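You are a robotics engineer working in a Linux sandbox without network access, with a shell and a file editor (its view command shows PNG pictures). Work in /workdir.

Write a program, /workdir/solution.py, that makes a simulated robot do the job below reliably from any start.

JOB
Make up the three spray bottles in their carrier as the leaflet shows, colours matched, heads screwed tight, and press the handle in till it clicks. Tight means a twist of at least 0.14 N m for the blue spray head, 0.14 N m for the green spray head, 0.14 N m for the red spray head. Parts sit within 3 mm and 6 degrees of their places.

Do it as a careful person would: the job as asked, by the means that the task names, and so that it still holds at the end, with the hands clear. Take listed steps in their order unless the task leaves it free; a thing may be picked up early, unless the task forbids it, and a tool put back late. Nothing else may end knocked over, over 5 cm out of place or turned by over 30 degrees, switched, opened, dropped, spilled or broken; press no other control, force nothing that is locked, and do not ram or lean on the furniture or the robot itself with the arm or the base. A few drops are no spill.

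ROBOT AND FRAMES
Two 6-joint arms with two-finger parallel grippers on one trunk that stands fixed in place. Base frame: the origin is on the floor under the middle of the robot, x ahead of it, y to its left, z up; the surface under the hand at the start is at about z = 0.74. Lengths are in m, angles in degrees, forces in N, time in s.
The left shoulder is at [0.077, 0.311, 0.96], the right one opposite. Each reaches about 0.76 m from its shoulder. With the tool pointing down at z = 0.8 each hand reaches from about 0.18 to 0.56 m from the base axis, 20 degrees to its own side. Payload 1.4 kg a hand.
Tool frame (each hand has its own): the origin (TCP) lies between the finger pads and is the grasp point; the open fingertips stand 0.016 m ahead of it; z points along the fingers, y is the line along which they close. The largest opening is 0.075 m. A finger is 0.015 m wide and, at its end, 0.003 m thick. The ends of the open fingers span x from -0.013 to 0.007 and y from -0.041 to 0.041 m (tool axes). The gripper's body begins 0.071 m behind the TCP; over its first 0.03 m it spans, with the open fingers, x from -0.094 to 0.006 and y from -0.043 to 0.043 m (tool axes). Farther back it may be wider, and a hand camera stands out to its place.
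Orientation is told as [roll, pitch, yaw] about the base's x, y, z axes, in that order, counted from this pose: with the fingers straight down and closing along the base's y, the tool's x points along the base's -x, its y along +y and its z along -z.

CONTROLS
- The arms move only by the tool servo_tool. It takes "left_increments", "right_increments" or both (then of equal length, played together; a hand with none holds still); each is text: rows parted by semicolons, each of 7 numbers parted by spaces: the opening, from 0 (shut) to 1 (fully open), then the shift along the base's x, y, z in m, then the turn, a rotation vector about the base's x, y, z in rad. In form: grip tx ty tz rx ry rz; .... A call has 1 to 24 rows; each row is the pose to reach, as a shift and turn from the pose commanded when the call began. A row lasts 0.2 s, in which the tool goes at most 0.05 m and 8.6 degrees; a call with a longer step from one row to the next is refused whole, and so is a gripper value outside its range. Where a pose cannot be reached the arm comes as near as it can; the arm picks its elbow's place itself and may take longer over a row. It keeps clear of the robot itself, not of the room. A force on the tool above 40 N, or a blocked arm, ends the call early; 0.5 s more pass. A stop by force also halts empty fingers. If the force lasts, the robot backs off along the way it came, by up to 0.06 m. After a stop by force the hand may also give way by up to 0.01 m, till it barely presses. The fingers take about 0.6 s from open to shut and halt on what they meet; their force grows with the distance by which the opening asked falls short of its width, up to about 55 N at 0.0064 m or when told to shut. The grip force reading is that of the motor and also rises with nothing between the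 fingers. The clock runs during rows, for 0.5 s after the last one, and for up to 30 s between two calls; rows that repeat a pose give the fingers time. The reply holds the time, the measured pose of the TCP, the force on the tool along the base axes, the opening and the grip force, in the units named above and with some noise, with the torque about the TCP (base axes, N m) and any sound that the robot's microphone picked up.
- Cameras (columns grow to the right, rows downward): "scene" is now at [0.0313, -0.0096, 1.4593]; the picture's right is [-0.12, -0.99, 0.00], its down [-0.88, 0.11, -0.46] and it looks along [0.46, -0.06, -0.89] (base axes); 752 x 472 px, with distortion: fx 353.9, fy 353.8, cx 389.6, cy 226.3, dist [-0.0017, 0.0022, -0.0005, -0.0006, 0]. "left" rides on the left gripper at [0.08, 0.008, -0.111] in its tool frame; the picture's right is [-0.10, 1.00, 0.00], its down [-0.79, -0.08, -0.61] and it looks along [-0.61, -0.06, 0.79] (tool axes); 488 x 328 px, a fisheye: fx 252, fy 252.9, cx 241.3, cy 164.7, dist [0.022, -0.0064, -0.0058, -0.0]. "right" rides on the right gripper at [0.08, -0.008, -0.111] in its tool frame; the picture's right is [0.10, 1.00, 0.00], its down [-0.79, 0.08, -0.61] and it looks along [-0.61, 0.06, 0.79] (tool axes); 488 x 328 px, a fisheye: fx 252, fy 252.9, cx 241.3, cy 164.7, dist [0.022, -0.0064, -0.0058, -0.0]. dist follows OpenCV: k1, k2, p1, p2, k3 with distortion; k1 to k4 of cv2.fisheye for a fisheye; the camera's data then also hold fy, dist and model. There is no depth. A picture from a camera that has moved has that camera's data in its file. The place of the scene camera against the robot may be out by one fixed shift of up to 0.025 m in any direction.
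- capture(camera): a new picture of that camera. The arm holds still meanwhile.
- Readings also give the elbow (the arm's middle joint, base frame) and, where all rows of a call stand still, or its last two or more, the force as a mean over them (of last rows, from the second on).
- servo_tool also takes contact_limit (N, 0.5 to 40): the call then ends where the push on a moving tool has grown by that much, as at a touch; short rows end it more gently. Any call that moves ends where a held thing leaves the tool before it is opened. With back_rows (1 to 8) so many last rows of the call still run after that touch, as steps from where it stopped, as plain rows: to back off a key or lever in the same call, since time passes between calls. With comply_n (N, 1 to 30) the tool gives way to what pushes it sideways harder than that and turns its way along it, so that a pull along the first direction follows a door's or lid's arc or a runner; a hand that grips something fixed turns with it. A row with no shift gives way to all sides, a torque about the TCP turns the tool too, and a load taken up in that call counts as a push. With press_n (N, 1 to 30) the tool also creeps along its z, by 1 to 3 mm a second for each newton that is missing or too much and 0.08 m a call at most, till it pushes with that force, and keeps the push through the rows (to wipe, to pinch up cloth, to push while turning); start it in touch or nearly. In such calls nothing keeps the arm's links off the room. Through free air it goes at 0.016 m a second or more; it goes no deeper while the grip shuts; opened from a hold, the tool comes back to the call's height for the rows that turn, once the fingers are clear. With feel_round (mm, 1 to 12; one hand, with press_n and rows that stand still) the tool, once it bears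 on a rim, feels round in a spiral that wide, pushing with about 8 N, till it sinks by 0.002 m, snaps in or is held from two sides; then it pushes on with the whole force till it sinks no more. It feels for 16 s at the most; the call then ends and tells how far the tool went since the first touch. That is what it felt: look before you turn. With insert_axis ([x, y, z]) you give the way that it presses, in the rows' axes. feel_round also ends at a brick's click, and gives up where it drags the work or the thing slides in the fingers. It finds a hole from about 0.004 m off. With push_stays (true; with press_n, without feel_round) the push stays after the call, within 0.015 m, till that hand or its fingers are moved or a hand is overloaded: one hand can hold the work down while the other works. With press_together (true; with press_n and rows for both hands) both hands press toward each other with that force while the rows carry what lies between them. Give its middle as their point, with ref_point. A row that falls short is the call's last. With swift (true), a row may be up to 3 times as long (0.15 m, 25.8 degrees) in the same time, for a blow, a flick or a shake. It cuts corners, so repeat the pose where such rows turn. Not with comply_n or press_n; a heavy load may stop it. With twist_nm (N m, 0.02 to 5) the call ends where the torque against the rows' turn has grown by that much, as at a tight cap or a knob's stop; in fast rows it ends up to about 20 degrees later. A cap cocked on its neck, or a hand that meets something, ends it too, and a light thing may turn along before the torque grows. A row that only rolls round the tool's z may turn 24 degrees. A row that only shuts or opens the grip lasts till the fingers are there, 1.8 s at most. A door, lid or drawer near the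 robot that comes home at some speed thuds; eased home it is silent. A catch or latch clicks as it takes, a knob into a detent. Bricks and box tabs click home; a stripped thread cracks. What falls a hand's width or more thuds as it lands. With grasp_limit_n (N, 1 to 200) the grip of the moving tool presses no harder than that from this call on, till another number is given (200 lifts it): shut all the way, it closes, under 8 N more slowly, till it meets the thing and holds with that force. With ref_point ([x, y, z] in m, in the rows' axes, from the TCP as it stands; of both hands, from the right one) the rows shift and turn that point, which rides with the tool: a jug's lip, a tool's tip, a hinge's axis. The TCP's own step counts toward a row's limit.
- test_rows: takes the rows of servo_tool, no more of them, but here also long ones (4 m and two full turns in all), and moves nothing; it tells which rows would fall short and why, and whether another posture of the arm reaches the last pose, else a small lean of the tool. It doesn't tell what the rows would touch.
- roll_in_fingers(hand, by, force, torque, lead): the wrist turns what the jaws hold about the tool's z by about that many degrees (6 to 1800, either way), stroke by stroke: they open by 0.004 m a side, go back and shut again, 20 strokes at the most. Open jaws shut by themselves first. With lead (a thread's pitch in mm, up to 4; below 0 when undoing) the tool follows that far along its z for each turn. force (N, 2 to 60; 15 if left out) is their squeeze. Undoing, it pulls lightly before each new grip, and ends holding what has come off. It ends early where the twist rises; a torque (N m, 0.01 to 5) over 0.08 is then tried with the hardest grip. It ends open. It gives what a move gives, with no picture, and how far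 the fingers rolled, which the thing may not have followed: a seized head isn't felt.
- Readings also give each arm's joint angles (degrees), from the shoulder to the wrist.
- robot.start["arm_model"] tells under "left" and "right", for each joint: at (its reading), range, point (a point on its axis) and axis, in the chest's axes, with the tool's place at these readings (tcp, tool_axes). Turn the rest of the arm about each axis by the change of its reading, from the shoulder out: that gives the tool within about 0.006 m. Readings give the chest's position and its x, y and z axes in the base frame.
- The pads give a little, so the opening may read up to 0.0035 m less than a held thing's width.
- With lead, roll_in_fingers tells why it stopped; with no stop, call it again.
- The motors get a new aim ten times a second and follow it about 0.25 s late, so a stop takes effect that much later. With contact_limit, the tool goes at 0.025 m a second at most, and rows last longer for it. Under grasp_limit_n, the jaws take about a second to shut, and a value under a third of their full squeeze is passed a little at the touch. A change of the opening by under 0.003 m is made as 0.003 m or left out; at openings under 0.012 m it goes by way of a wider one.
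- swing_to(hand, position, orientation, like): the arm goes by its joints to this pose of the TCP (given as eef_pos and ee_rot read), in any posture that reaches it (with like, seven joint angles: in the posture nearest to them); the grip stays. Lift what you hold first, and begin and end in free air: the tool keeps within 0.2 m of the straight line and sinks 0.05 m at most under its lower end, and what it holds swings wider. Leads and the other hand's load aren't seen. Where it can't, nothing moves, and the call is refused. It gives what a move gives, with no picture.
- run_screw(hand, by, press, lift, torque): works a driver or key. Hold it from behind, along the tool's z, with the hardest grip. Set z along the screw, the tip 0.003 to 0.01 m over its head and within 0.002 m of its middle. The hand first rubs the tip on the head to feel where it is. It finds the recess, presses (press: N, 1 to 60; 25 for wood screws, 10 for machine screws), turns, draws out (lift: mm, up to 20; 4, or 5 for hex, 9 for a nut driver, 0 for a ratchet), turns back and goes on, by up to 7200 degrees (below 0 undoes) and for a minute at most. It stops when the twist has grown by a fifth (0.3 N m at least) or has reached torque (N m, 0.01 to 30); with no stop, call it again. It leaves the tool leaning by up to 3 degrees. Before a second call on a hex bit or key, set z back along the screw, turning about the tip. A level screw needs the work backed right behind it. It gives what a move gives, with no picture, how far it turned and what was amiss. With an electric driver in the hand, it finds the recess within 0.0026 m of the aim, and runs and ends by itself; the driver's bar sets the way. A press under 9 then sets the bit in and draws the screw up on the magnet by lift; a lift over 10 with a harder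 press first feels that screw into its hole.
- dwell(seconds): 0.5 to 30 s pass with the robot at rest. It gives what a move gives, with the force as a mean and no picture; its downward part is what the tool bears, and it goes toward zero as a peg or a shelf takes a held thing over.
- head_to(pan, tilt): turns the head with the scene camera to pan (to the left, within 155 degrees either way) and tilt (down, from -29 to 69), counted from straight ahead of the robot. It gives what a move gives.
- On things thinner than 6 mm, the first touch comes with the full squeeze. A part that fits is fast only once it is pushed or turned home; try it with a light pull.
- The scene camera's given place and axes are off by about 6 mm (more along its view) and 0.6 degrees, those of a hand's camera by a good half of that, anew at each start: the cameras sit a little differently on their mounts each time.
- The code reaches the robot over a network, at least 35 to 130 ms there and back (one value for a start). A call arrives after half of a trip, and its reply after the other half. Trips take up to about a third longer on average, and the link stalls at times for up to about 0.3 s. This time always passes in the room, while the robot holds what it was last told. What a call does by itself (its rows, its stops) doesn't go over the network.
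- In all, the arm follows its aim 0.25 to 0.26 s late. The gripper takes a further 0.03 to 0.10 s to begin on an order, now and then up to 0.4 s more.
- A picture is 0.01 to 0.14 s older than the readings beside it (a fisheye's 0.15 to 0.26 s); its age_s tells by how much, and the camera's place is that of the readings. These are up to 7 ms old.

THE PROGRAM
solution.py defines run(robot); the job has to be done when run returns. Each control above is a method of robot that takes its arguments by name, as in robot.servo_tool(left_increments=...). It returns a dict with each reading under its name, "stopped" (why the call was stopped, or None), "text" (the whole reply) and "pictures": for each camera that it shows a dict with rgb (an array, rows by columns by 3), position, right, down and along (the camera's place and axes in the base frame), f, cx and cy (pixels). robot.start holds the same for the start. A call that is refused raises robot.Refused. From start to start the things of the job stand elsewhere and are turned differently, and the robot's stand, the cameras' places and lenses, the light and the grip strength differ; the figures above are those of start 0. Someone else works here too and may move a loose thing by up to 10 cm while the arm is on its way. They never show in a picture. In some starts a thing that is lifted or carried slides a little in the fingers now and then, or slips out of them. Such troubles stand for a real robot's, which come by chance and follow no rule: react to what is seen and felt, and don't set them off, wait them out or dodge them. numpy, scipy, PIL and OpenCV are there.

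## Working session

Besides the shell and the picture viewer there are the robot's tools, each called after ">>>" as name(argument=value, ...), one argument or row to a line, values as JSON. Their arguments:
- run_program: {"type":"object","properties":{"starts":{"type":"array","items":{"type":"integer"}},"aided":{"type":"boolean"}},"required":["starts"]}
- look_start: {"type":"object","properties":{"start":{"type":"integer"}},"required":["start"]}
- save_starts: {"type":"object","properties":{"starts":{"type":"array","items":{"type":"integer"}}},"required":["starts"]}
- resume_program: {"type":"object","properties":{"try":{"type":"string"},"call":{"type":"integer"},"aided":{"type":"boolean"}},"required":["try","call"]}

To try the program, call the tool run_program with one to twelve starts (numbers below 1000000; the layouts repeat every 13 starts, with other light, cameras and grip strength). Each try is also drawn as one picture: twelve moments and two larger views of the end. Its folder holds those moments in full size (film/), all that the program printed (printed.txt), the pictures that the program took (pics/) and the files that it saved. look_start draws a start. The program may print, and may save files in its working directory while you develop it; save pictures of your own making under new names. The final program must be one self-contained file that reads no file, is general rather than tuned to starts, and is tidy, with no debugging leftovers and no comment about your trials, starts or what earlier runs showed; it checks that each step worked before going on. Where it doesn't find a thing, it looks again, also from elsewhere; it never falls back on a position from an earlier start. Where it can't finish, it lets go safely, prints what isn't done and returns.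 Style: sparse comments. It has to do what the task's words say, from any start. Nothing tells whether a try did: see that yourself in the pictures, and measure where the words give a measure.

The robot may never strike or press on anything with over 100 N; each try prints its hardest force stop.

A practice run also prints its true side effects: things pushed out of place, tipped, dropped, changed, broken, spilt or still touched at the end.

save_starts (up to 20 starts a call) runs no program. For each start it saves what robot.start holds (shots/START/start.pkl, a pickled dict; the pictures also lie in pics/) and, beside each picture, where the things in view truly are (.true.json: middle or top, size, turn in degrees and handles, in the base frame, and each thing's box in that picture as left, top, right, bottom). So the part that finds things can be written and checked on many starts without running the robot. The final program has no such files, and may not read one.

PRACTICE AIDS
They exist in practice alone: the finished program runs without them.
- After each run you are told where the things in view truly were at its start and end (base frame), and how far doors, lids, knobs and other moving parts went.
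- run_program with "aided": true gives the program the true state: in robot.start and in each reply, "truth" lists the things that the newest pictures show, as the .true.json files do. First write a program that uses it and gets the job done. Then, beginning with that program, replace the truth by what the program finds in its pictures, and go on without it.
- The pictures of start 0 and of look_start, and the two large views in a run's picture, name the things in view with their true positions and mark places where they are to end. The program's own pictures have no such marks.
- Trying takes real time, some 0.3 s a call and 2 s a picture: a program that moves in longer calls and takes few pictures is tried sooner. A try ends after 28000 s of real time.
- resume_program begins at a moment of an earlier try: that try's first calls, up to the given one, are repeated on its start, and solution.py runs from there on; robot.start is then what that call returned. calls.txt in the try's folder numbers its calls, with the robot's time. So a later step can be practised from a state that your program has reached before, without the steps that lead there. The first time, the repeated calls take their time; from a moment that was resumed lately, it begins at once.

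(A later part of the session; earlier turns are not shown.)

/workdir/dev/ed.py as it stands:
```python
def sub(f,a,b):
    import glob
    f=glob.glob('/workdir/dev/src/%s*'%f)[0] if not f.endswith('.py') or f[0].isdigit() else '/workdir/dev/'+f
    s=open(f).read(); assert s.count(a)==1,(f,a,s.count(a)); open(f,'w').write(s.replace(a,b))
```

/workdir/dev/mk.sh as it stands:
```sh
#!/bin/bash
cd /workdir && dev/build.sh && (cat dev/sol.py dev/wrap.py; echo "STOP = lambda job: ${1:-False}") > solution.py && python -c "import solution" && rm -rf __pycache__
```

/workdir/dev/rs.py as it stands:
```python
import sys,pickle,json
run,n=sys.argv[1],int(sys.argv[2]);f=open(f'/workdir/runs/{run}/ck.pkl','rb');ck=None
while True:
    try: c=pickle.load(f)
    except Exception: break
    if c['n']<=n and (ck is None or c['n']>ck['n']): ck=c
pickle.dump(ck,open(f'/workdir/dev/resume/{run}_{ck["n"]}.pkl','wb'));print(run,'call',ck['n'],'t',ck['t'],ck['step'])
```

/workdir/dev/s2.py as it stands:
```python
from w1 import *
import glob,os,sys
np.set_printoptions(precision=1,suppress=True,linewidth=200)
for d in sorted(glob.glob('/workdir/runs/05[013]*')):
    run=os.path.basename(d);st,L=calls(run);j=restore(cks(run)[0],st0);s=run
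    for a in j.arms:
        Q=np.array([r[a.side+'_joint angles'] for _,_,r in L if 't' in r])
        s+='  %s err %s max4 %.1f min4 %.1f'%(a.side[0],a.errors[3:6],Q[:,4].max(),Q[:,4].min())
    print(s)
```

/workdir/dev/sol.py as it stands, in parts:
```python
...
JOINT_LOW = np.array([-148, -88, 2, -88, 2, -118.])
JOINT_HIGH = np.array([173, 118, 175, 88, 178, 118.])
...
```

```bash
cd /workdir/dev; timeout 500 python s2.py; cat ed.py; grep -n "freedom" src/*.py
```

```text
050_start100  l err [-0.8  1.3  1.7] max4 87.0 min4 -78.1  r err [-2.7 -0.8  0.9] max4 86.0 min4 -80.6
050_start113  l err [-1.   1.2  1.1] max4 86.7 min4 -63.4  r err [-2.4 -1.   1.1] max4 84.5 min4 -76.0
050_start35  l err [-1.   1.2  1.3] max4 87.2 min4 -63.5  r err [-2.4 -0.9  0.9] max4 86.8 min4 -58.6
050_start70  l err [-2.2 -0.6 -1.3] max4 80.1 min4 -59.4  r err [-1.2 -1.2  0.4] max4 87.5 min4 -45.0
050_start72  l err [ 0.4 -2.2 -4.6] max4 77.3 min4 -80.7  r err [ 1.  -0.6 -1. ] max4 87.5 min4 -85.4
050_start73  l err [1.7 1.7 0.7] max4 67.6 min4 -75.4  r err [-1.4  0.5 -3.9] max4 86.8 min4 -52.7
050_start75  l err [2.9 1.6 0.9] max4 74.4 min4 -76.1  r err [-2.1  1.5 -1. ] max4 86.9 min4 -52.4
050_start77  l err [-1.6  2.4 -1.7] max4 79.0 min4 -69.8  r err [-0.8  2.2 -3. ] max4 85.5 min4 -81.1
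050_start81  l err [ 2.2  2.5 -1.9] max4 83.9 min4 -71.4  r err [ 4.4  3.2 -1.5] max4 83.2 min4 -55.0
050_start82  l err [ 0.9 -1.8  0.8] max4 86.1 min4 -51.1  r err [-0.3 -0.2  1.8] max4 86.8 min4 -57.6
050_start87  l err [-1.   1.3  1.7] max4 87.0 min4 -64.9  r err [-2.3 -0.8  0.8] max4 84.2 min4 -57.9
050_start90  l err [-1.9  2.5 -2. ] max4 79.8 min4 -73.4  r err [-0.5  2.2 -2.5] max4 86.7 min4 -81.0
051_start103  l err [-1.8  2.4 -2.3] max4 87.4 min4 -75.8  r err [-0.6  2.3 -2.9] max4 86.6 min4 -61.7
051_start78  l err [ 2.   1.8 -1.2] max4 85.8 min4 -63.1  r err [ 2.   0.8 -1.3] max4 85.9 min4 -36.8
051_start79  l err [-1.  3.  3.] max4 87.3 min4 -61.7  r err [0.3 2.7 1. ] max4 86.5 min4 -58.3
051_start80  l err [ 1.5 -0.2 -2. ] max4 84.4 min4 -36.3  r err [-2.  -0.3  1.9] max4 86.7 min4 -67.9
051_start83  l err [-1.9 -0.6 -1.1] max4 85.5 min4 -71.1  r err [-1.3 -1.2  0.6] max4 86.7 min4 -44.4
051_start84  l err [-1.2 -0.3  2.2] max4 79.2 min4 -68.2  r err [-3.7  1.6 -1. ] max4 85.9 min4 -41.3
051_start85  l err [ 0.  -2.1 -4.8] max4 78.0 min4 -82.6  r err [ 1.3 -0.6 -1.1] max4 87.5 min4 -58.7
051_start86  l err [1.6 1.6 0.7] max4 67.7 min4 -82.5  r err [-1.1  0.5 -4. ] max4 87.1 min4 -41.8
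051_start88  l err [3.1 1.7 0.4] max4 81.0 min4 -74.6  r err [-2.1  1.5 -1. ] max4 87.6 min4 -55.2
051_start89  l err [ 1.8  0.6 -0.2] max4 84.9 min4 -63.3  r err [-3.7  1.6 -0.9] max4 86.4 min4 -79.3
051_start94  l err [ 2.7  2.5 -2. ] max4 85.2 min4 -69.1  r err [ 4.7  3.3 -1.7] max4 84.0 min4 -75.1
051_start95  l err [ 0.8 -1.7  0.4] max4 87.1 min4 -81.2  r err [-0.3 -0.2  2.6] max4 85.6 min4 -54.6
053_start101  l err [ 3.   1.6 -0.1] max4 77.4 min4 -64.9  r err [-2.3  1.5 -0.7] max4 87.1 min4 -32.1
053_start104  l err [ 1.8  1.8 -0.7] max4 86.7 min4 -12.2  r err [ 1.9  0.8 -1.9] max4 86.0 min4 -27.2
053_start105  l err [-0.8  3.   2.6] max4 85.9 min4 -56.0  r err [-0.   2.8  1.6] max4 86.5 min4 -70.5
053_start106  l err [ 1.2 -0.1 -2. ] max4 86.4 min4 -37.3  r err [-1.9 -0.2  1.6] max4 86.9 min4 -49.1
053_start107  l err [ 2.1  2.5 -1.8] max4 84.5 min4 -55.5  r err [ 4.6  3.2 -1.7] max4 83.4 min4 -54.8
053_start109  l err [-1.6 -0.6 -1.5] max4 81.8 min4 -69.2  r err [-1.2 -1.2  0.6] max4 87.2 min4 -44.7
053_start114  l err [3.1 1.7 0.4] max4 81.7 min4 -73.1  r err [-2.2  1.5 -0.9] max4 86.7 min4 -51.6
053_start120  l err [ 2.1  2.5 -1.9] max4 85.2 min4 -70.8  r err [ 4.5  3.2 -1.4] max4 83.1 min4 -61.9
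053_start121  l err [ 1.  -1.8  0.5] max4 86.8 min4 -81.9  r err [-0.2 -0.1  2.6] max4 86.7 min4 -56.3
053_start129  l err [-1.7  2.4 -1.4] max4 86.7 min4 -64.5  r err [-0.8  2.3 -2.6] max4 86.1 min4 -64.9
053_start139  l err [-1.1  1.3  0.7] max4 79.8 min4 -48.0  r err [-2.4 -0.8  0.8] max4 81.1 min4 -50.4
053_start97  l err [-1.4 -0.3  2.2] max4 78.4 min4 -68.7  r err [-3.5  1.6 -1.1] max4 86.6 min4 -65.1
def sub(f,a,b):
    import glob
    f=glob.glob('/workdir/dev/src/%s*'%f)[0] if not f.endswith('.py') or f[0].isdigit() else '/workdir/dev/'+f
    s=open(f).read(); assert s.count(a)==1,(f,a,s.count(a)); open(f,'w').write(s.replace(a,b))
src/30_arms.py:129:    def freedom(self, q):
src/50_planning.py:72:        group = group[arm.freedom(group) > 1]
src/50_planning.py:100:    freedom, gap = np.full(len(tools), 99.0), np.full(len(tools), .02)
src/50_planning.py:103:        freedom[good] = np.minimum(freedom[good], arm.freedom(q[good, step]))
src/50_planning.py:104:        good = good[freedom[good] > 2.5]
src/50_planning.py:114:    cost[good] = 4 * np.exp(-gap[good] / .004) + 1.5 * np.exp(-freedom[good] / 8)
src/50_planning.py:123:    return q[arm.freedom(q) > 6]
src/55_grasps.py:126:            room = np.minimum((arm.freedom(q).min(1) - 2) * MM, .008)
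src/55_grasps.py:172:            tools = tools[arm.freedom(arm.solve(tools)) > 2.5][:4000]
src/55_grasps.py:296:            freedom = taker.freedom(taker.solve(meetings @ (inv(grip) @ grasps.poses[index])))
src/55_grasps.py:297:            total = np.where(freedom > 6, ease + 1.5 * np.exp(-np.maximum(freedom, 0) / 12), np.inf)
src/55_grasps.py:318:        freedom = giver.freedom(giver.solve(tools))
src/55_grasps.py:319:        good = freedom > 8
src/55_grasps.py:320:        return tools[good], 1.5 * np.exp(-freedom[good] / 12) + cost[which.astype(int)][good] - cost.min()
src/60_cell.py:176:        if (arm.freedom(path[1:]) < min(-1.5, arm.freedom(path[0]))).any() or abs(np.diff(path, axis=0)).max() > 30:
src/60_cell.py:210:        good = (arm.freedom(paths) > min(1, arm.freedom(arm.q))).all(1) & (abs(paths - arm.q) < 45).all((1, 2))
src/60_cell.py:231:                q = q[arm.freedom(q) > 8]
src/90_job.py:188:        if not (arm.freedom(path) > -1.5).all():
```

```bash
cd /workdir/dev; cat src/90_job.py
```

```text
# ---------------------------------------------------------------- the job

TIGHT = .14
THREAD_TURN, THREAD_PITCH, THREAD_DROP = 550, .004, .006
LIGHT_PUSH, FIRM_PUSH = 6, 27
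# How far from a shoulder a place may be for easy work, for turning a head and for placing a part.
EASY_REACH, TURNING_REACH, PLACING_REACH = .47, .54, .63
MOST_TROUBLES = 22
TRAILING = .17  # the length of pull over which the carrier swings in behind a bottle


class Job(Handling):
    last_arm, troubles = None, 0

    def entries(self, thing, seat):
        """Poses of a part on its way in, for each turn in which it may go in, and a cost for each."""
        _, hover, _, last, *_ = SEATS[thing.kind]
        ways = shift(z=[hover, (hover + last) / 2, last])[None]
        if thing.kind == 'handle':
            gaps = np.array([30, 150, 270]) * DEG
            sides = np.r_[shift(.11 * np.cos(gaps), .11 * np.sin(gaps), hover), shift(z=[.19])]
            ways = np.concatenate([sides[:, None], ways.repeat(4, 0)], 1)
        turns = STATIONS['ring'] if thing.kind == 'ring' else SPINS
        paths = (seat_pose(thing, seat) @ ways[:, None] @ turns[:, None]).reshape(-1, *ways.shape[1:])
        near = self.resting(thing, seat, self.carrier, *seat.riders * (seat.kind == 'bottle'))
        near = [t for t in near if t.name not in FLOORS]
        paths = paths[clearance(moved(paths, skin_balls(thing)), near).min(1) > .003]
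        if thing.kind == 'handle':
            return paths, abs(wrap(2 * (bearing(paths[:, -1, :3, 0]) - bearing(seat.pose[:3, 0])))) / 200
        if thing.kind == 'head':
            outward = bearing((self.carrier.pose @ WELLS[thing.colour] - self.carrier.pose)[:3, 3])
            return paths, (bearing(paths[:, -1, :3, 0]) - outward - THREAD_TURN - 35) % 360 / 300
        return paths, np.zeros(len(paths))

    def plan_pick(self, thing, seat, improvising=()):
        for arm in improvising:
            GRASPS[thing.kind].improvise(arm, thing, self.around(thing))
        plan = Plan(self, thing, *self.entries(thing, seat))
        for deep in (False, True):
            cost, arm, index = plan.pick(thing.pose, deep)
            if cost < np.inf:
                return partial(self.pick, arm, thing, index)
        return None

    def plan_drag(self, thing):
        arm = min(self.arms, key=lambda arm: norm(thing.centre - arm.base))
        if not thing.put_off:
            thing.put_off = True
            raise Later(f'the {thing.name} is hard to get at')
        if thing.centre[2] < BOARD_TOP + .035 and thing.drags < 6:
            cost, *details = best_hook(arm, thing, self.around(thing), self.bench)
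            if cost < np.inf:
                return partial(self.drag, arm, thing, *details)
        return None

    def fetch(self, thing, seat, views):
        """Picks a part up or, if no grasp gets at it, draws it nearer."""
        misses = sum(was is thing for was, *_ in self.failed)
        step = (self.plan_pick(thing, seat) or misses > thing.drags + 1 and self.plan_drag(thing)
                or self.plan_pick(thing, seat, self.arms) or self.plan_drag(thing))
        if not step:
            raise NoWay(f'the {thing.name} is out of reach')
        step(views)

    def advance(self, thing, seat):
        """One step that brings a part nearer to its seat."""
        arm = self.holder(thing)
        if arm is None:
            self.refresh()
            place = seat_pose(thing, seat)
            fallen_in = [turned_like(place, pose) for pose in thing.lost[:1] if norm((pose - place)[:2, 3]) < .02]
            views = self.locate(thing, *fallen_in)
            if norm((thing.pose - seat_pose(thing, seat))[:3, 3]) > .02 or not self.check_seated(thing, seat, views):
                self.fetch(thing, seat, views)
            return
        plan = Plan(self, thing, *self.entries(thing, seat))
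        cost, action, *details = plan.onward(arm, inv(arm.hold), arm.grasp, deep=True)
        if cost == np.inf:
            raise NoWay(f'there is no way on for the {thing.name}')
        if action == 'hand over':
            return self.hand_over(arm, *details)
        if action == 'put down':
            return self.put_down(arm, *details)
        self.insert(arm, seat, *details)
        self.let_go(arm)
        views = [self.snap(arm), self.snap(self.other(arm))]
        views[1].noise = OTHER_VIEW_NOISE
        if not (self.check_seated(thing, seat, views) or self.check_seated(thing, seat, self.close_views(thing, seat))):
            raise Trouble(f'the {thing.name} does not sit right')

    def set_down(self, arm):
        for height in (0, .012, .025, .04):
            cost, _, *details = Plan(self, arm.held).put_down(arm, inv(arm.hold), arm.grasp, lambda rest: 0, 4, height)
            if cost < np.inf:
                return self.put_down(arm, *details)
        raise NoWay(f'there is no place to set the {arm.held.name} down')

    def reach(self, carrier_poses):
        """How far the farthest well is from the shoulder that is nearer to it."""
        wells = apply(carrier_poses, np.array(list(WELLS.values()))[:, :3, 3])[..., :2]
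        return np.min([norm(wells - arm.base[:2]) for arm in self.arms], 0).max(-1)

    def towed(self, pin, pull):
        """How the carrier moves as it trails a bottle at pin that is pulled."""
        askew = wrap(bearing(pin - self.carrier.pose[:3, 3]) - bearing(pull))
        angle = 2 * np.arctan(np.tan(askew * DEG / 2) * np.exp(-norm(pull) / TRAILING)) / DEG - askew
        return shift(*(pin + pull).T) @ rz(angle) @ shift(*-pin)

    def plan_haul(self):
        """The (arm, bottle, grasp, pull) by which the carrier may best be drawn nearer, if there is one."""
        carrier, grasps, options = self.carrier, GRASPS['bottle'], []
        fixed = self.resting(carrier, *carrier.load)
        body = np.vstack([moved(t.pose, skin_balls(t)) for t in (carrier, *carrier.load)
                          if t.kind in ('carrier', 'head')])
        for bottle, way in product((t for t in carrier.riders if t.kind == 'bottle'), range(90, 271, 10)):
            pulls = np.arange(0, .27, .015)[:, None] * rz(way)[:3, 0]
            moves = self.towed(bottle.pose[:3, 3], pulls)
            room = clearance(moved(moves, body), split_floors(fixed)[1], .06)
            depth = (inv(self.bench) @ moves @ carrier.pose)[:, 0, 3]
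            clear = np.cumprod((room > min(.012, room[0] - .002)) & (depth > min(-.17, depth[0] - .002)))
            gain = self.reach(carrier.pose) - np.maximum(self.reach(moves @ carrier.pose), EASY_REACH)
            cost = np.where(clear * gain > .02, norm(pulls) * 8 - gain * 100 - room * 40, np.inf)
            options += [(cost[i], bottle, pulls[i], moves[i]) for i in cheapest(cost, 1)]
        best, takings = NO_WAY, {}
        for (cost, bottle, pull, move), arm in product(sorted(options, key=lambda option: option[0])[:16], self.arms):
            if cost < best[0] and not arm.held:
                tools = (bottle.pose @ grasps.poses)[:, None] @ APPROACH
                if (arm, bottle) not in takings:
                    takings[arm, bottle] = (rate(arm, tools, grasps.opening, self.resting(bottle))
                                            + self.grudges(bottle, arm))
                able = cheapest(takings[arm, bottle], 150)
                arrived = [Thing(t.name, t.kind, t.shape, pose=move @ t.pose) for t in (carrier, *carrier.load)
                           if t not in (bottle, *bottle.load)]
                ways = shift(*np.outer(pull, np.linspace(0, 1, 6))) @ tools[able, :1]
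                total = cost + takings[arm, bottle][able] + np.maximum(
                    rate(arm, ways, grasps.opening[able], fixed),
                    rate(arm, shift(*pull) @ tools[able], grasps.opening[able], fixed + arrived))
                best = best_of(best, *((total[i], arm, bottle, able[i], pull) for i in cheapest(total, 1)))
        return best[1:] if best[0] < np.inf else None

    def haul(self, arm, bottle, index, pull):
        self.park(self.other(arm))
        self.close_in(arm, bottle, index)
        before, start = bottle.pose, arm.pose
        try:
            self.tow(arm, pull)
        finally:
            bottle.pose = before
            self.carrier.move(self.towed(before[:3, 3], (arm.pose - start)[:3, 3] * [1, 1, 0]) @ self.carrier.pose)
            bottle.move(turned_like(bottle.pose, before))
            self.carrier_moved = True
            self.let_go(arm)
        self.park(arm)
        self.track_carrier(self.snap())
        self.measure_carrier()
        self.inspect(bottle)

    def plan_stroke(self, thing, angle, tilt_cost):
        """The (cost, arm, grasp, angle) of the best stroke toward turning an upright part by an angle."""
        grasps, best = GRASPS[thing.kind], NO_WAY
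        obstacles, pose = self.resting(thing), turned_like(shift(*thing.pose[:3, 3]), thing.pose)
        angles = np.sign(angle) * np.unique(np.minimum(np.arange(0, 201, 10), abs(angle)))
        for arm in self.arms:
            able = np.flatnonzero(grasps.firm)
            cost = rate(arm, (pose @ grasps.poses[able])[:, None] @ APPROACH, grasps.opening[able], obstacles)
            toll = (grasps.cost + tilt_cost * (1 + grasps.poses[:, 2, 2]) + self.grudges(thing, arm)
                    + (arm is not self.last_arm))
            for turned in angles[1:] if angle else angles:
                able, cost = able[np.isfinite(cost)], cost[np.isfinite(cost)]
                tools = (pose @ rz(turned) @ shift(z=-.002) @ grasps.poses[able])[:, None] @ APPROACH[[0, 2]]
                cost = np.maximum(cost, rate(arm, tools, grasps.opening[able], obstacles))
                if len(able):
                    total = cost + toll[able] - abs(turned) / 30 - 2 * (turned == angle)
                    best = best_of(best, (total.min(), arm, able[total.argmin()], turned))
        if best[0] == np.inf:
            raise NoWay(f'no hand can turn the {thing.name}')
        return best

    def stroke(self, arm, angle, force, **options):
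        """Turns the held part about its upright axis while pressing it down. Returns whether the twist stopped it."""
        thing, tool, rest = arm.held, arm.pose, arm.q
        axis, point = shift(*thing.pose[:3, 3]), arm.hold[:3, 3]
        angles = np.linspace(0, angle, 2 + int(abs(angle) / 4))
        leads = angles / 360 * THREAD_PITCH * (thing.kind == 'head')
        path = arm.solve(axis @ shift(z=leads) @ rz(angles) @ inv(axis) @ tool)
        if not (arm.freedom(path) > -1.5).all():
            raise Trouble(f'the {arm.side} hand cannot turn that far')
        stop = None
        for share in (.5, 1) if force > 10 else ():
            stop = stop or self.follow(arm, np.array([rest, rest]), rest=1, push=(force * share, point))
        stop = stop or self.follow(arm, path, .6, 3, push=(force, point) if force else None, **options)
        if force:
            self.follow(arm, np.array([arm.q if stop else path[-1]] * 2), push=(1, point))
        return 'torque' in (stop or '')

    def regrip(self, arm, thing, index):
        self.park(self.other(arm))
        self.close_in(arm, thing, index, force=200, upright=True)
        self.last_arm = arm

    def stand_up(self, thing, height):
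        """Notes that a part which was let go stands upright in the carrier again."""
        place = self.carrier.pose @ (WELLS[thing.colour] if thing.kind == 'head' else np.eye(4))
        thing.pose = turned_like(place @ shift(z=height), thing.pose)

    def inspect(self, thing):
        """Measures a seated part, its seat and the carrier in two close views. Returns its pose over its seat."""
        chain = [self.carrier] + [thing.seat] * (thing.seat is not self.carrier)
        views, best = self.close_views(thing, thing.seat), None
        for angle in sorted(range(-160, 181, 20), key=abs):
            guesses = [*map(self.seat_guess, chain), Guess(thing, thing.pose @ rz(angle), spread(4, (3, 3, 8)))]
            fit(guesses, views, self.known(), .008)
            if best is None or guesses[-1].score > best[-1].score + .05:
                best = guesses
            if best[-1].score > .62:
                break
        if not any(guess.borne_out for guess in best[:-1]):
            raise Trouble('the carrier is not seen in its place')
        if not best[-1].borne_out:
            thing.lose()
            raise Trouble(f'the {thing.name} has left its place')
        for guess in best:
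            if guess.borne_out:
                self.note(guess)
        return inv(seat_pose(thing, thing.seat)) @ thing.pose

    def turn_head(self, head, angle, force, **options):
        """One stroke on a head toward an angle. Returns whether the twist stopped it."""
        _, arm, index, angle = self.plan_stroke(head, angle, 3 if force > LIGHT_PUSH else 1)
        self.regrip(arm, head, index)
        before = bearing(head.pose[:3, 0])
        stalled = self.stroke(arm, angle, force, **options)
        head.turned -= angle + wrap(bearing(head.pose[:3, 0]) - before - angle)
        self.let_go(arm)
        self.stand_up(head, SEATS['head'][0] - THREAD_DROP * min(1, head.turned / THREAD_TURN))
        return stalled

    def screw_on(self, head):
        """One stroke toward a tight head: one that is down and has twice stood more than the twist asked."""
        left = THREAD_TURN - head.turned
        if left > 110:
            self.turn_head(head, 40 - left, LIGHT_PUSH)
            return
        if head.stalls < 2:
            force, twist = (FIRM_PUSH, TIGHT + .11) if left > -130 else (FIRM_PUSH + 6, TIGHT + .04)
            head.stalls = head.stalls + 1 if self.turn_head(head, -max(left, 0) - 45, force, twist_nm=twist) else 0
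        if head.stalls >= 2 or left < -130:
            risen = self.inspect(head)[2, 3] + THREAD_DROP
            head.tight = head.stalls >= 2 and risen < .0027
            if risen >= .0027:
                head.turned, head.stalls = THREAD_TURN * (1 - min(1, risen / THREAD_DROP)), 0
                self.turn_head(head, 60, LIGHT_PUSH)
                raise Trouble(f'the {head.name} has not gone down its thread')

    def off_outward(self, head):
        """How far a head has to turn clockwise for its nozzle to point outward; a little too far counts as below 0."""
        outward = bearing((self.carrier.pose @ WELLS[head.colour] - self.carrier.pose)[:3, 3])
        return (bearing(head.pose[:3, 0]) - outward + 25) % 360 - 25

    def point_outward(self, head):
        """One stroke that turns a tight head together with its bottle."""
        left = self.off_outward(head)
        self.turn_head(head, -left, 0, twist_nm=TIGHT if left > 0 else TIGHT / 2)
        if abs(self.off_outward(head)) < 4:
            self.inspect(head)

    def off_square(self):
        return wrap(2 * (bearing(self.carrier.pose[:3, 0]) - bearing(self.handle.pose[:3, 0]))) / 2

    def press_handle(self):
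        """Turns the handle's bar toward the way that the leaflet shows and, once it is there, presses it home."""
        left = self.off_square()
        _, arm, index, angle = self.plan_stroke(self.handle, left, 2)
        self.regrip(arm, self.handle, index)
        self.stroke(arm, angle + wrap(2 * (self.off_square() - left)) / 2, 0)
        if angle == left:
            rest, point = np.array([arm.q] * 2), apply(arm.hold, np.array([0, 0, .21]))[0]
            for force in (8, 14, 20, 26, 32, 37):
                stop = self.follow(arm, rest, rest=3, push=(force, point))
                self.handle.tight = 'snap' in self.heard
                if stop or self.handle.tight:
                    break
            self.follow(arm, np.array([arm.q] * 2) if stop else rest, push=(1, point))
        self.let_go(arm)
        self.stand_up(self.handle, SEATS['handle'][0])
        if angle == left and not self.handle.tight:
            raise Trouble('the handle did not click')

    def next_step(self, thing, seat):
        """The step that a part needs next, or None once it is done."""
        fastened = thing.kind in ('head', 'handle')
        if thing.kind != 'bottle' and not all(bottle.seat for bottle in self.bottles.values()):
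            raise Setback('a bottle has left the carrier')
        if not thing.seat:
            step = partial(self.advance, thing, seat)
        elif fastened and not thing.tight:
            step = partial(self.screw_on, thing) if thing.kind == 'head' else self.press_handle
        elif thing.kind == 'head' and abs(self.off_outward(thing)) > 4:
            step = partial(self.point_outward, thing)
        else:
            return None
        if self.reach(self.carrier.pose) > (TURNING_REACH if fastened else PLACING_REACH):
            plan = self.plan_haul()
            if plan:
                return partial(self.haul, *plan)
        return step

    def recover(self):
        """Takes stock after a step has failed."""
        self.call('dwell', seconds=.5)
        for arm in self.arms:
            if arm.held and arm.held.seat:
                self.let_go(arm)
            elif arm.held and shut_past(arm.opening, GRASPS[arm.held.kind].width[arm.grasp]):
                arm.held.lose()
                arm.held = None
            arm.mishaps += 1
        self.check_carrier(self.snap())
        for arm in self.arms:
            if arm.held and arm.mishaps > 2:
                with suppress(NoWay):
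                    self.set_down(arm)
        self.refresh()
        for bottle in self.bottles.values():
            if bottle.seat and self.missing(bottle, self.overview):
                self.inspect(bottle)

    def persist(self, next_step, thing=None, doubtful=False):
        """Takes steps till there is none left, and takes stock after each one that fails."""
        patience = 8
        for _ in range(60):
            try:
                if doubtful:
                    self.recover()
                    if thing and thing.seat and thing.kind in ('head', 'handle'):
                        self.inspect(thing)
                    doubtful = False
                step = next_step()
                if step is None:
                    return
                step()
                self.eyes, self.vain_eyes = [], []
            except (Trouble, ValueError) as trouble:
                doubtful, patience = True, patience - getattr(trouble, 'weight', 1)
                self.troubles, self.vain_eyes = self.troubles + 1, list(self.eyes)
                if patience <= 0:
                    raise Trouble(trouble)
                print(f'Trying again: {trouble}.')
        raise Trouble('it took too many steps')

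    def complete(self, thing, seat):
        self.persist(partial(self.next_step, thing, seat), thing, doubtful=thing.seat is not None)

    def fit_tube(self, bottle):
        tube = min(self.tubes, key=lambda tube: (tube.seat is not bottle, tube.seat is not None, len(tube.lost)))
        self.complete(tube, bottle)
        bottle.shape = bottle_shape(bottle.colour, with_tube=True)

    def far_first(self, arm):
        return sorted(COLOURS, key=lambda colour: -norm((self.carrier.pose @ WELLS[colour])[:3, 3] - arm.base))

    def stages(self):
        """The leaflet's steps in their order, each as tasks whose order is free; then a last check."""
        left, right = self.arms
        yield [partial(self.complete, self.bottles[colour], self.carrier) for colour in self.far_first(left)]
        yield [partial(self.complete, self.rings[colour], self.bottles[colour]) for colour in self.far_first(left)]
        yield [partial(self.fit_tube, self.bottles[colour]) for colour in self.far_first(left)]
        heads = [partial(self.complete, self.heads[colour], self.bottles[colour]) for colour in self.far_first(right)]
        yield heads
        yield [partial(self.complete, self.handle, self.carrier)]
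        yield heads

    def work_off(self, tasks):
        tasks, spare = list(tasks), len(tasks) + 1
        while tasks:
            task = tasks.pop(0)
            try:
                task()
            except Trouble as trouble:
                if not spare or self.troubles > MOST_TROUBLES:
                    raise
                print(f'Left for later: {trouble}.')
                tasks, spare = tasks + [task], spare - 1
                self.free_hands()

    def make_up(self):
        for _ in range(3):
            try:
                for tasks in self.stages():
                    self.work_off(tasks)
                return
            except Setback as setback:
                print(f'Going back: {setback}.')
                self.free_hands()

    def free_hands(self):
        """Sets down whatever is held and draws the arms back."""
        def next_step():
            steps = [partial(self.set_down, arm) for arm in self.arms if arm.held]
            steps += [partial(self.park, arm) for arm in self.arms if travel(arm.q, PARK) > 8]
            return steps[0] if steps else None

        self.persist(next_step, doubtful=any(arm.held for arm in self.arms))

    def undone(self):
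        loose = [part for part in (*self.heads.values(), self.handle) if part.seat and not part.tight]
        return ([f'the {part.name} is not in its place' for part in self.parts if not part.seat]
                + [f'the {part.name} is not fast' for part in loose])


def run(robot):
    job = Job(robot)
    try:
        job.prepare()
        try:
            job.make_up()
        finally:
            job.free_hands()
    except (Trouble, ValueError) as trouble:
        print(f'Stopped: {trouble}.')
    undone = job.undone()
    print('Not done: ' + '; '.join(undone) + '.' if undone else 'Done.')
```

```bash
cd /workdir/dev; cp -r src src_053b; cat > e_.py <<'E'
from ed import sub
sub('30', "        to_limit = np.minimum(readings - low, high - readings).min(-1)\n",
 "        to_limit = np.min([readings - low, high - readings, q - JOINT_LOW, JOINT_HIGH - q], 0).min(-1)\n")
E
python e_.py; ./mk.sh; python lint.py | grep -v "unused local"; awk 'length>120' sol.py; grep -n "=====\|PRINT\|!!" ../runs/053_start139/log.txt | sed -n 18,60p; python rs.py 053_start139 354; python rs.py 053_start139 366; ls resume
```

```text
387: 354  709.3    !! servo_tool {'stopped': 'stopped in row 5 (left hand): the held thing left the tool; the commanded pose is now the measured one', 'stopped in row 5 (left hand)': 'the held thing left the tool; the commanded pose is now the measured one'}
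389: 354  709.3  PRINT Trying again: the dip tube 3 could not be lifted: stopped in row 5 (left hand): the held thing left the tool; the commanded pose is now the measured one.
390: 354  709.3  ===== recover
393: 358  713.6  ===== advance dip tube 3 green bottle
398: 362  719.2     !! servo_tool {'stopped': 'stopped in row 6 (left hand): the force on the tool passed its limit at 40 N (the readings are from after the stop); the commanded pose is now the measured one', 'stops so far': '1, the hardest at 40 N', 'stopped in row 6 (left hand)': 'the force on the tool passed its limit at 40 N (th
399: 362  719.2  PRINT Trying again: the left arm stopped on its way: stopped in row 6 (left hand): the force on the tool passed its limit at 40 N (the readings are from after the stop); the commanded pose is now the measured one.
400: 362  719.2  ===== recover
402: 363  720.3   !! dwell {'stops so far': '1, the hardest at 40 N'}
404: 365  723.0    !! servo_tool {'stops so far': '1, the hardest at 40 N'}
405: 366  723.0  ===== advance dip tube 3 green bottle
409: 368  727.4     !! servo_tool {'stops so far': '1, the hardest at 40 N'}
411: 370  732.1     !! servo_tool {'stops so far': '1, the hardest at 40 N'}
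420: 372  737.1     !! servo_tool {'stops so far': '1, the hardest at 40 N'}
422: 374  741.4     !! servo_tool {'stops so far': '1, the hardest at 40 N'}
423: 375  743.5     !! servo_tool {'stops so far': '1, the hardest at 40 N'}
432: 377  749.8     !! servo_tool {'stops so far': '1, the hardest at 40 N'}
434: 379  755.1     !! servo_tool {'stops so far': '1, the hardest at 40 N'}
443: 381  760.4     !! servo_tool {'stops so far': '1, the hardest at 40 N'}
445: 383  765.7     !! servo_tool {'stops so far': '1, the hardest at 40 N'}
454: 385  771.3     !! servo_tool {'stops so far': '1, the hardest at 40 N'}
456: 387  775.3     !! servo_tool {'stops so far': '1, the hardest at 40 N'}
465: 389  780.2     !! servo_tool {'stops so far': '1, the hardest at 40 N'}
467: 391  784.5     !! servo_tool {'stops so far': '1, the hardest at 40 N'}
468: 392  787.5     !! servo_tool {'stops so far': '1, the hardest at 40 N'}
477: 394  794.0   !! servo_tool {'stops so far': '1, the hardest at 40 N'}
478: 395  796.1   !! servo_tool {'stops so far': '1, the hardest at 40 N'}
479: 396  800.6    !! servo_tool {'stops so far': '1, the hardest at 40 N'}
481: 398  805.3    !! servo_tool {'stops so far': '1, the hardest at 40 N'}
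490: 400  811.7    !! servo_tool {'stops so far': '1, the hardest at 40 N'}
492: 402  813.0     !! servo_tool {'stops so far': '1, the hardest at 40 N'}
494: 403  816.1     !! servo_tool {'stops so far': '1, the hardest at 40 N'}
496: 404  817.3     !! servo_tool {'stops so far': '1, the hardest at 40 N'}
498: 405  819.8     !! servo_tool {'stops so far': '1, the hardest at 40 N'}
501: 406  821.0      !! servo_tool {'stops so far': '1, the hardest at 40 N'}
503: 407  823.8      !! servo_tool {'stops so far': '1, the hardest at 40 N'}
505: 407  823.8  PRINT Trying again: the right hand did not get hold of the dip tube 3.
506: 407  823.8  ===== recover
508: 408  824.9   !! dwell {'stops so far': '1, the hardest at 40 N'}
510: 410  828.1    !! servo_tool {'stops so far': '1, the hardest at 40 N'}
511: 411  828.1  ===== advance dip tube 3 green bottle
514: 413  832.6    !! servo_tool {'stops so far': '1, the hardest at 40 N'}
516: 415  837.0    !! servo_tool {'stops so far': '1, the hardest at 40 N'}
517: 416  839.3    !! servo_tool {'stops so far': '1, the hardest at 40 N'}
053_start139 call 354 t 709.3 recover
053_start139 call 366 t 723.0 advance
053_start139_354.pkl
053_start139_366.pkl
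```

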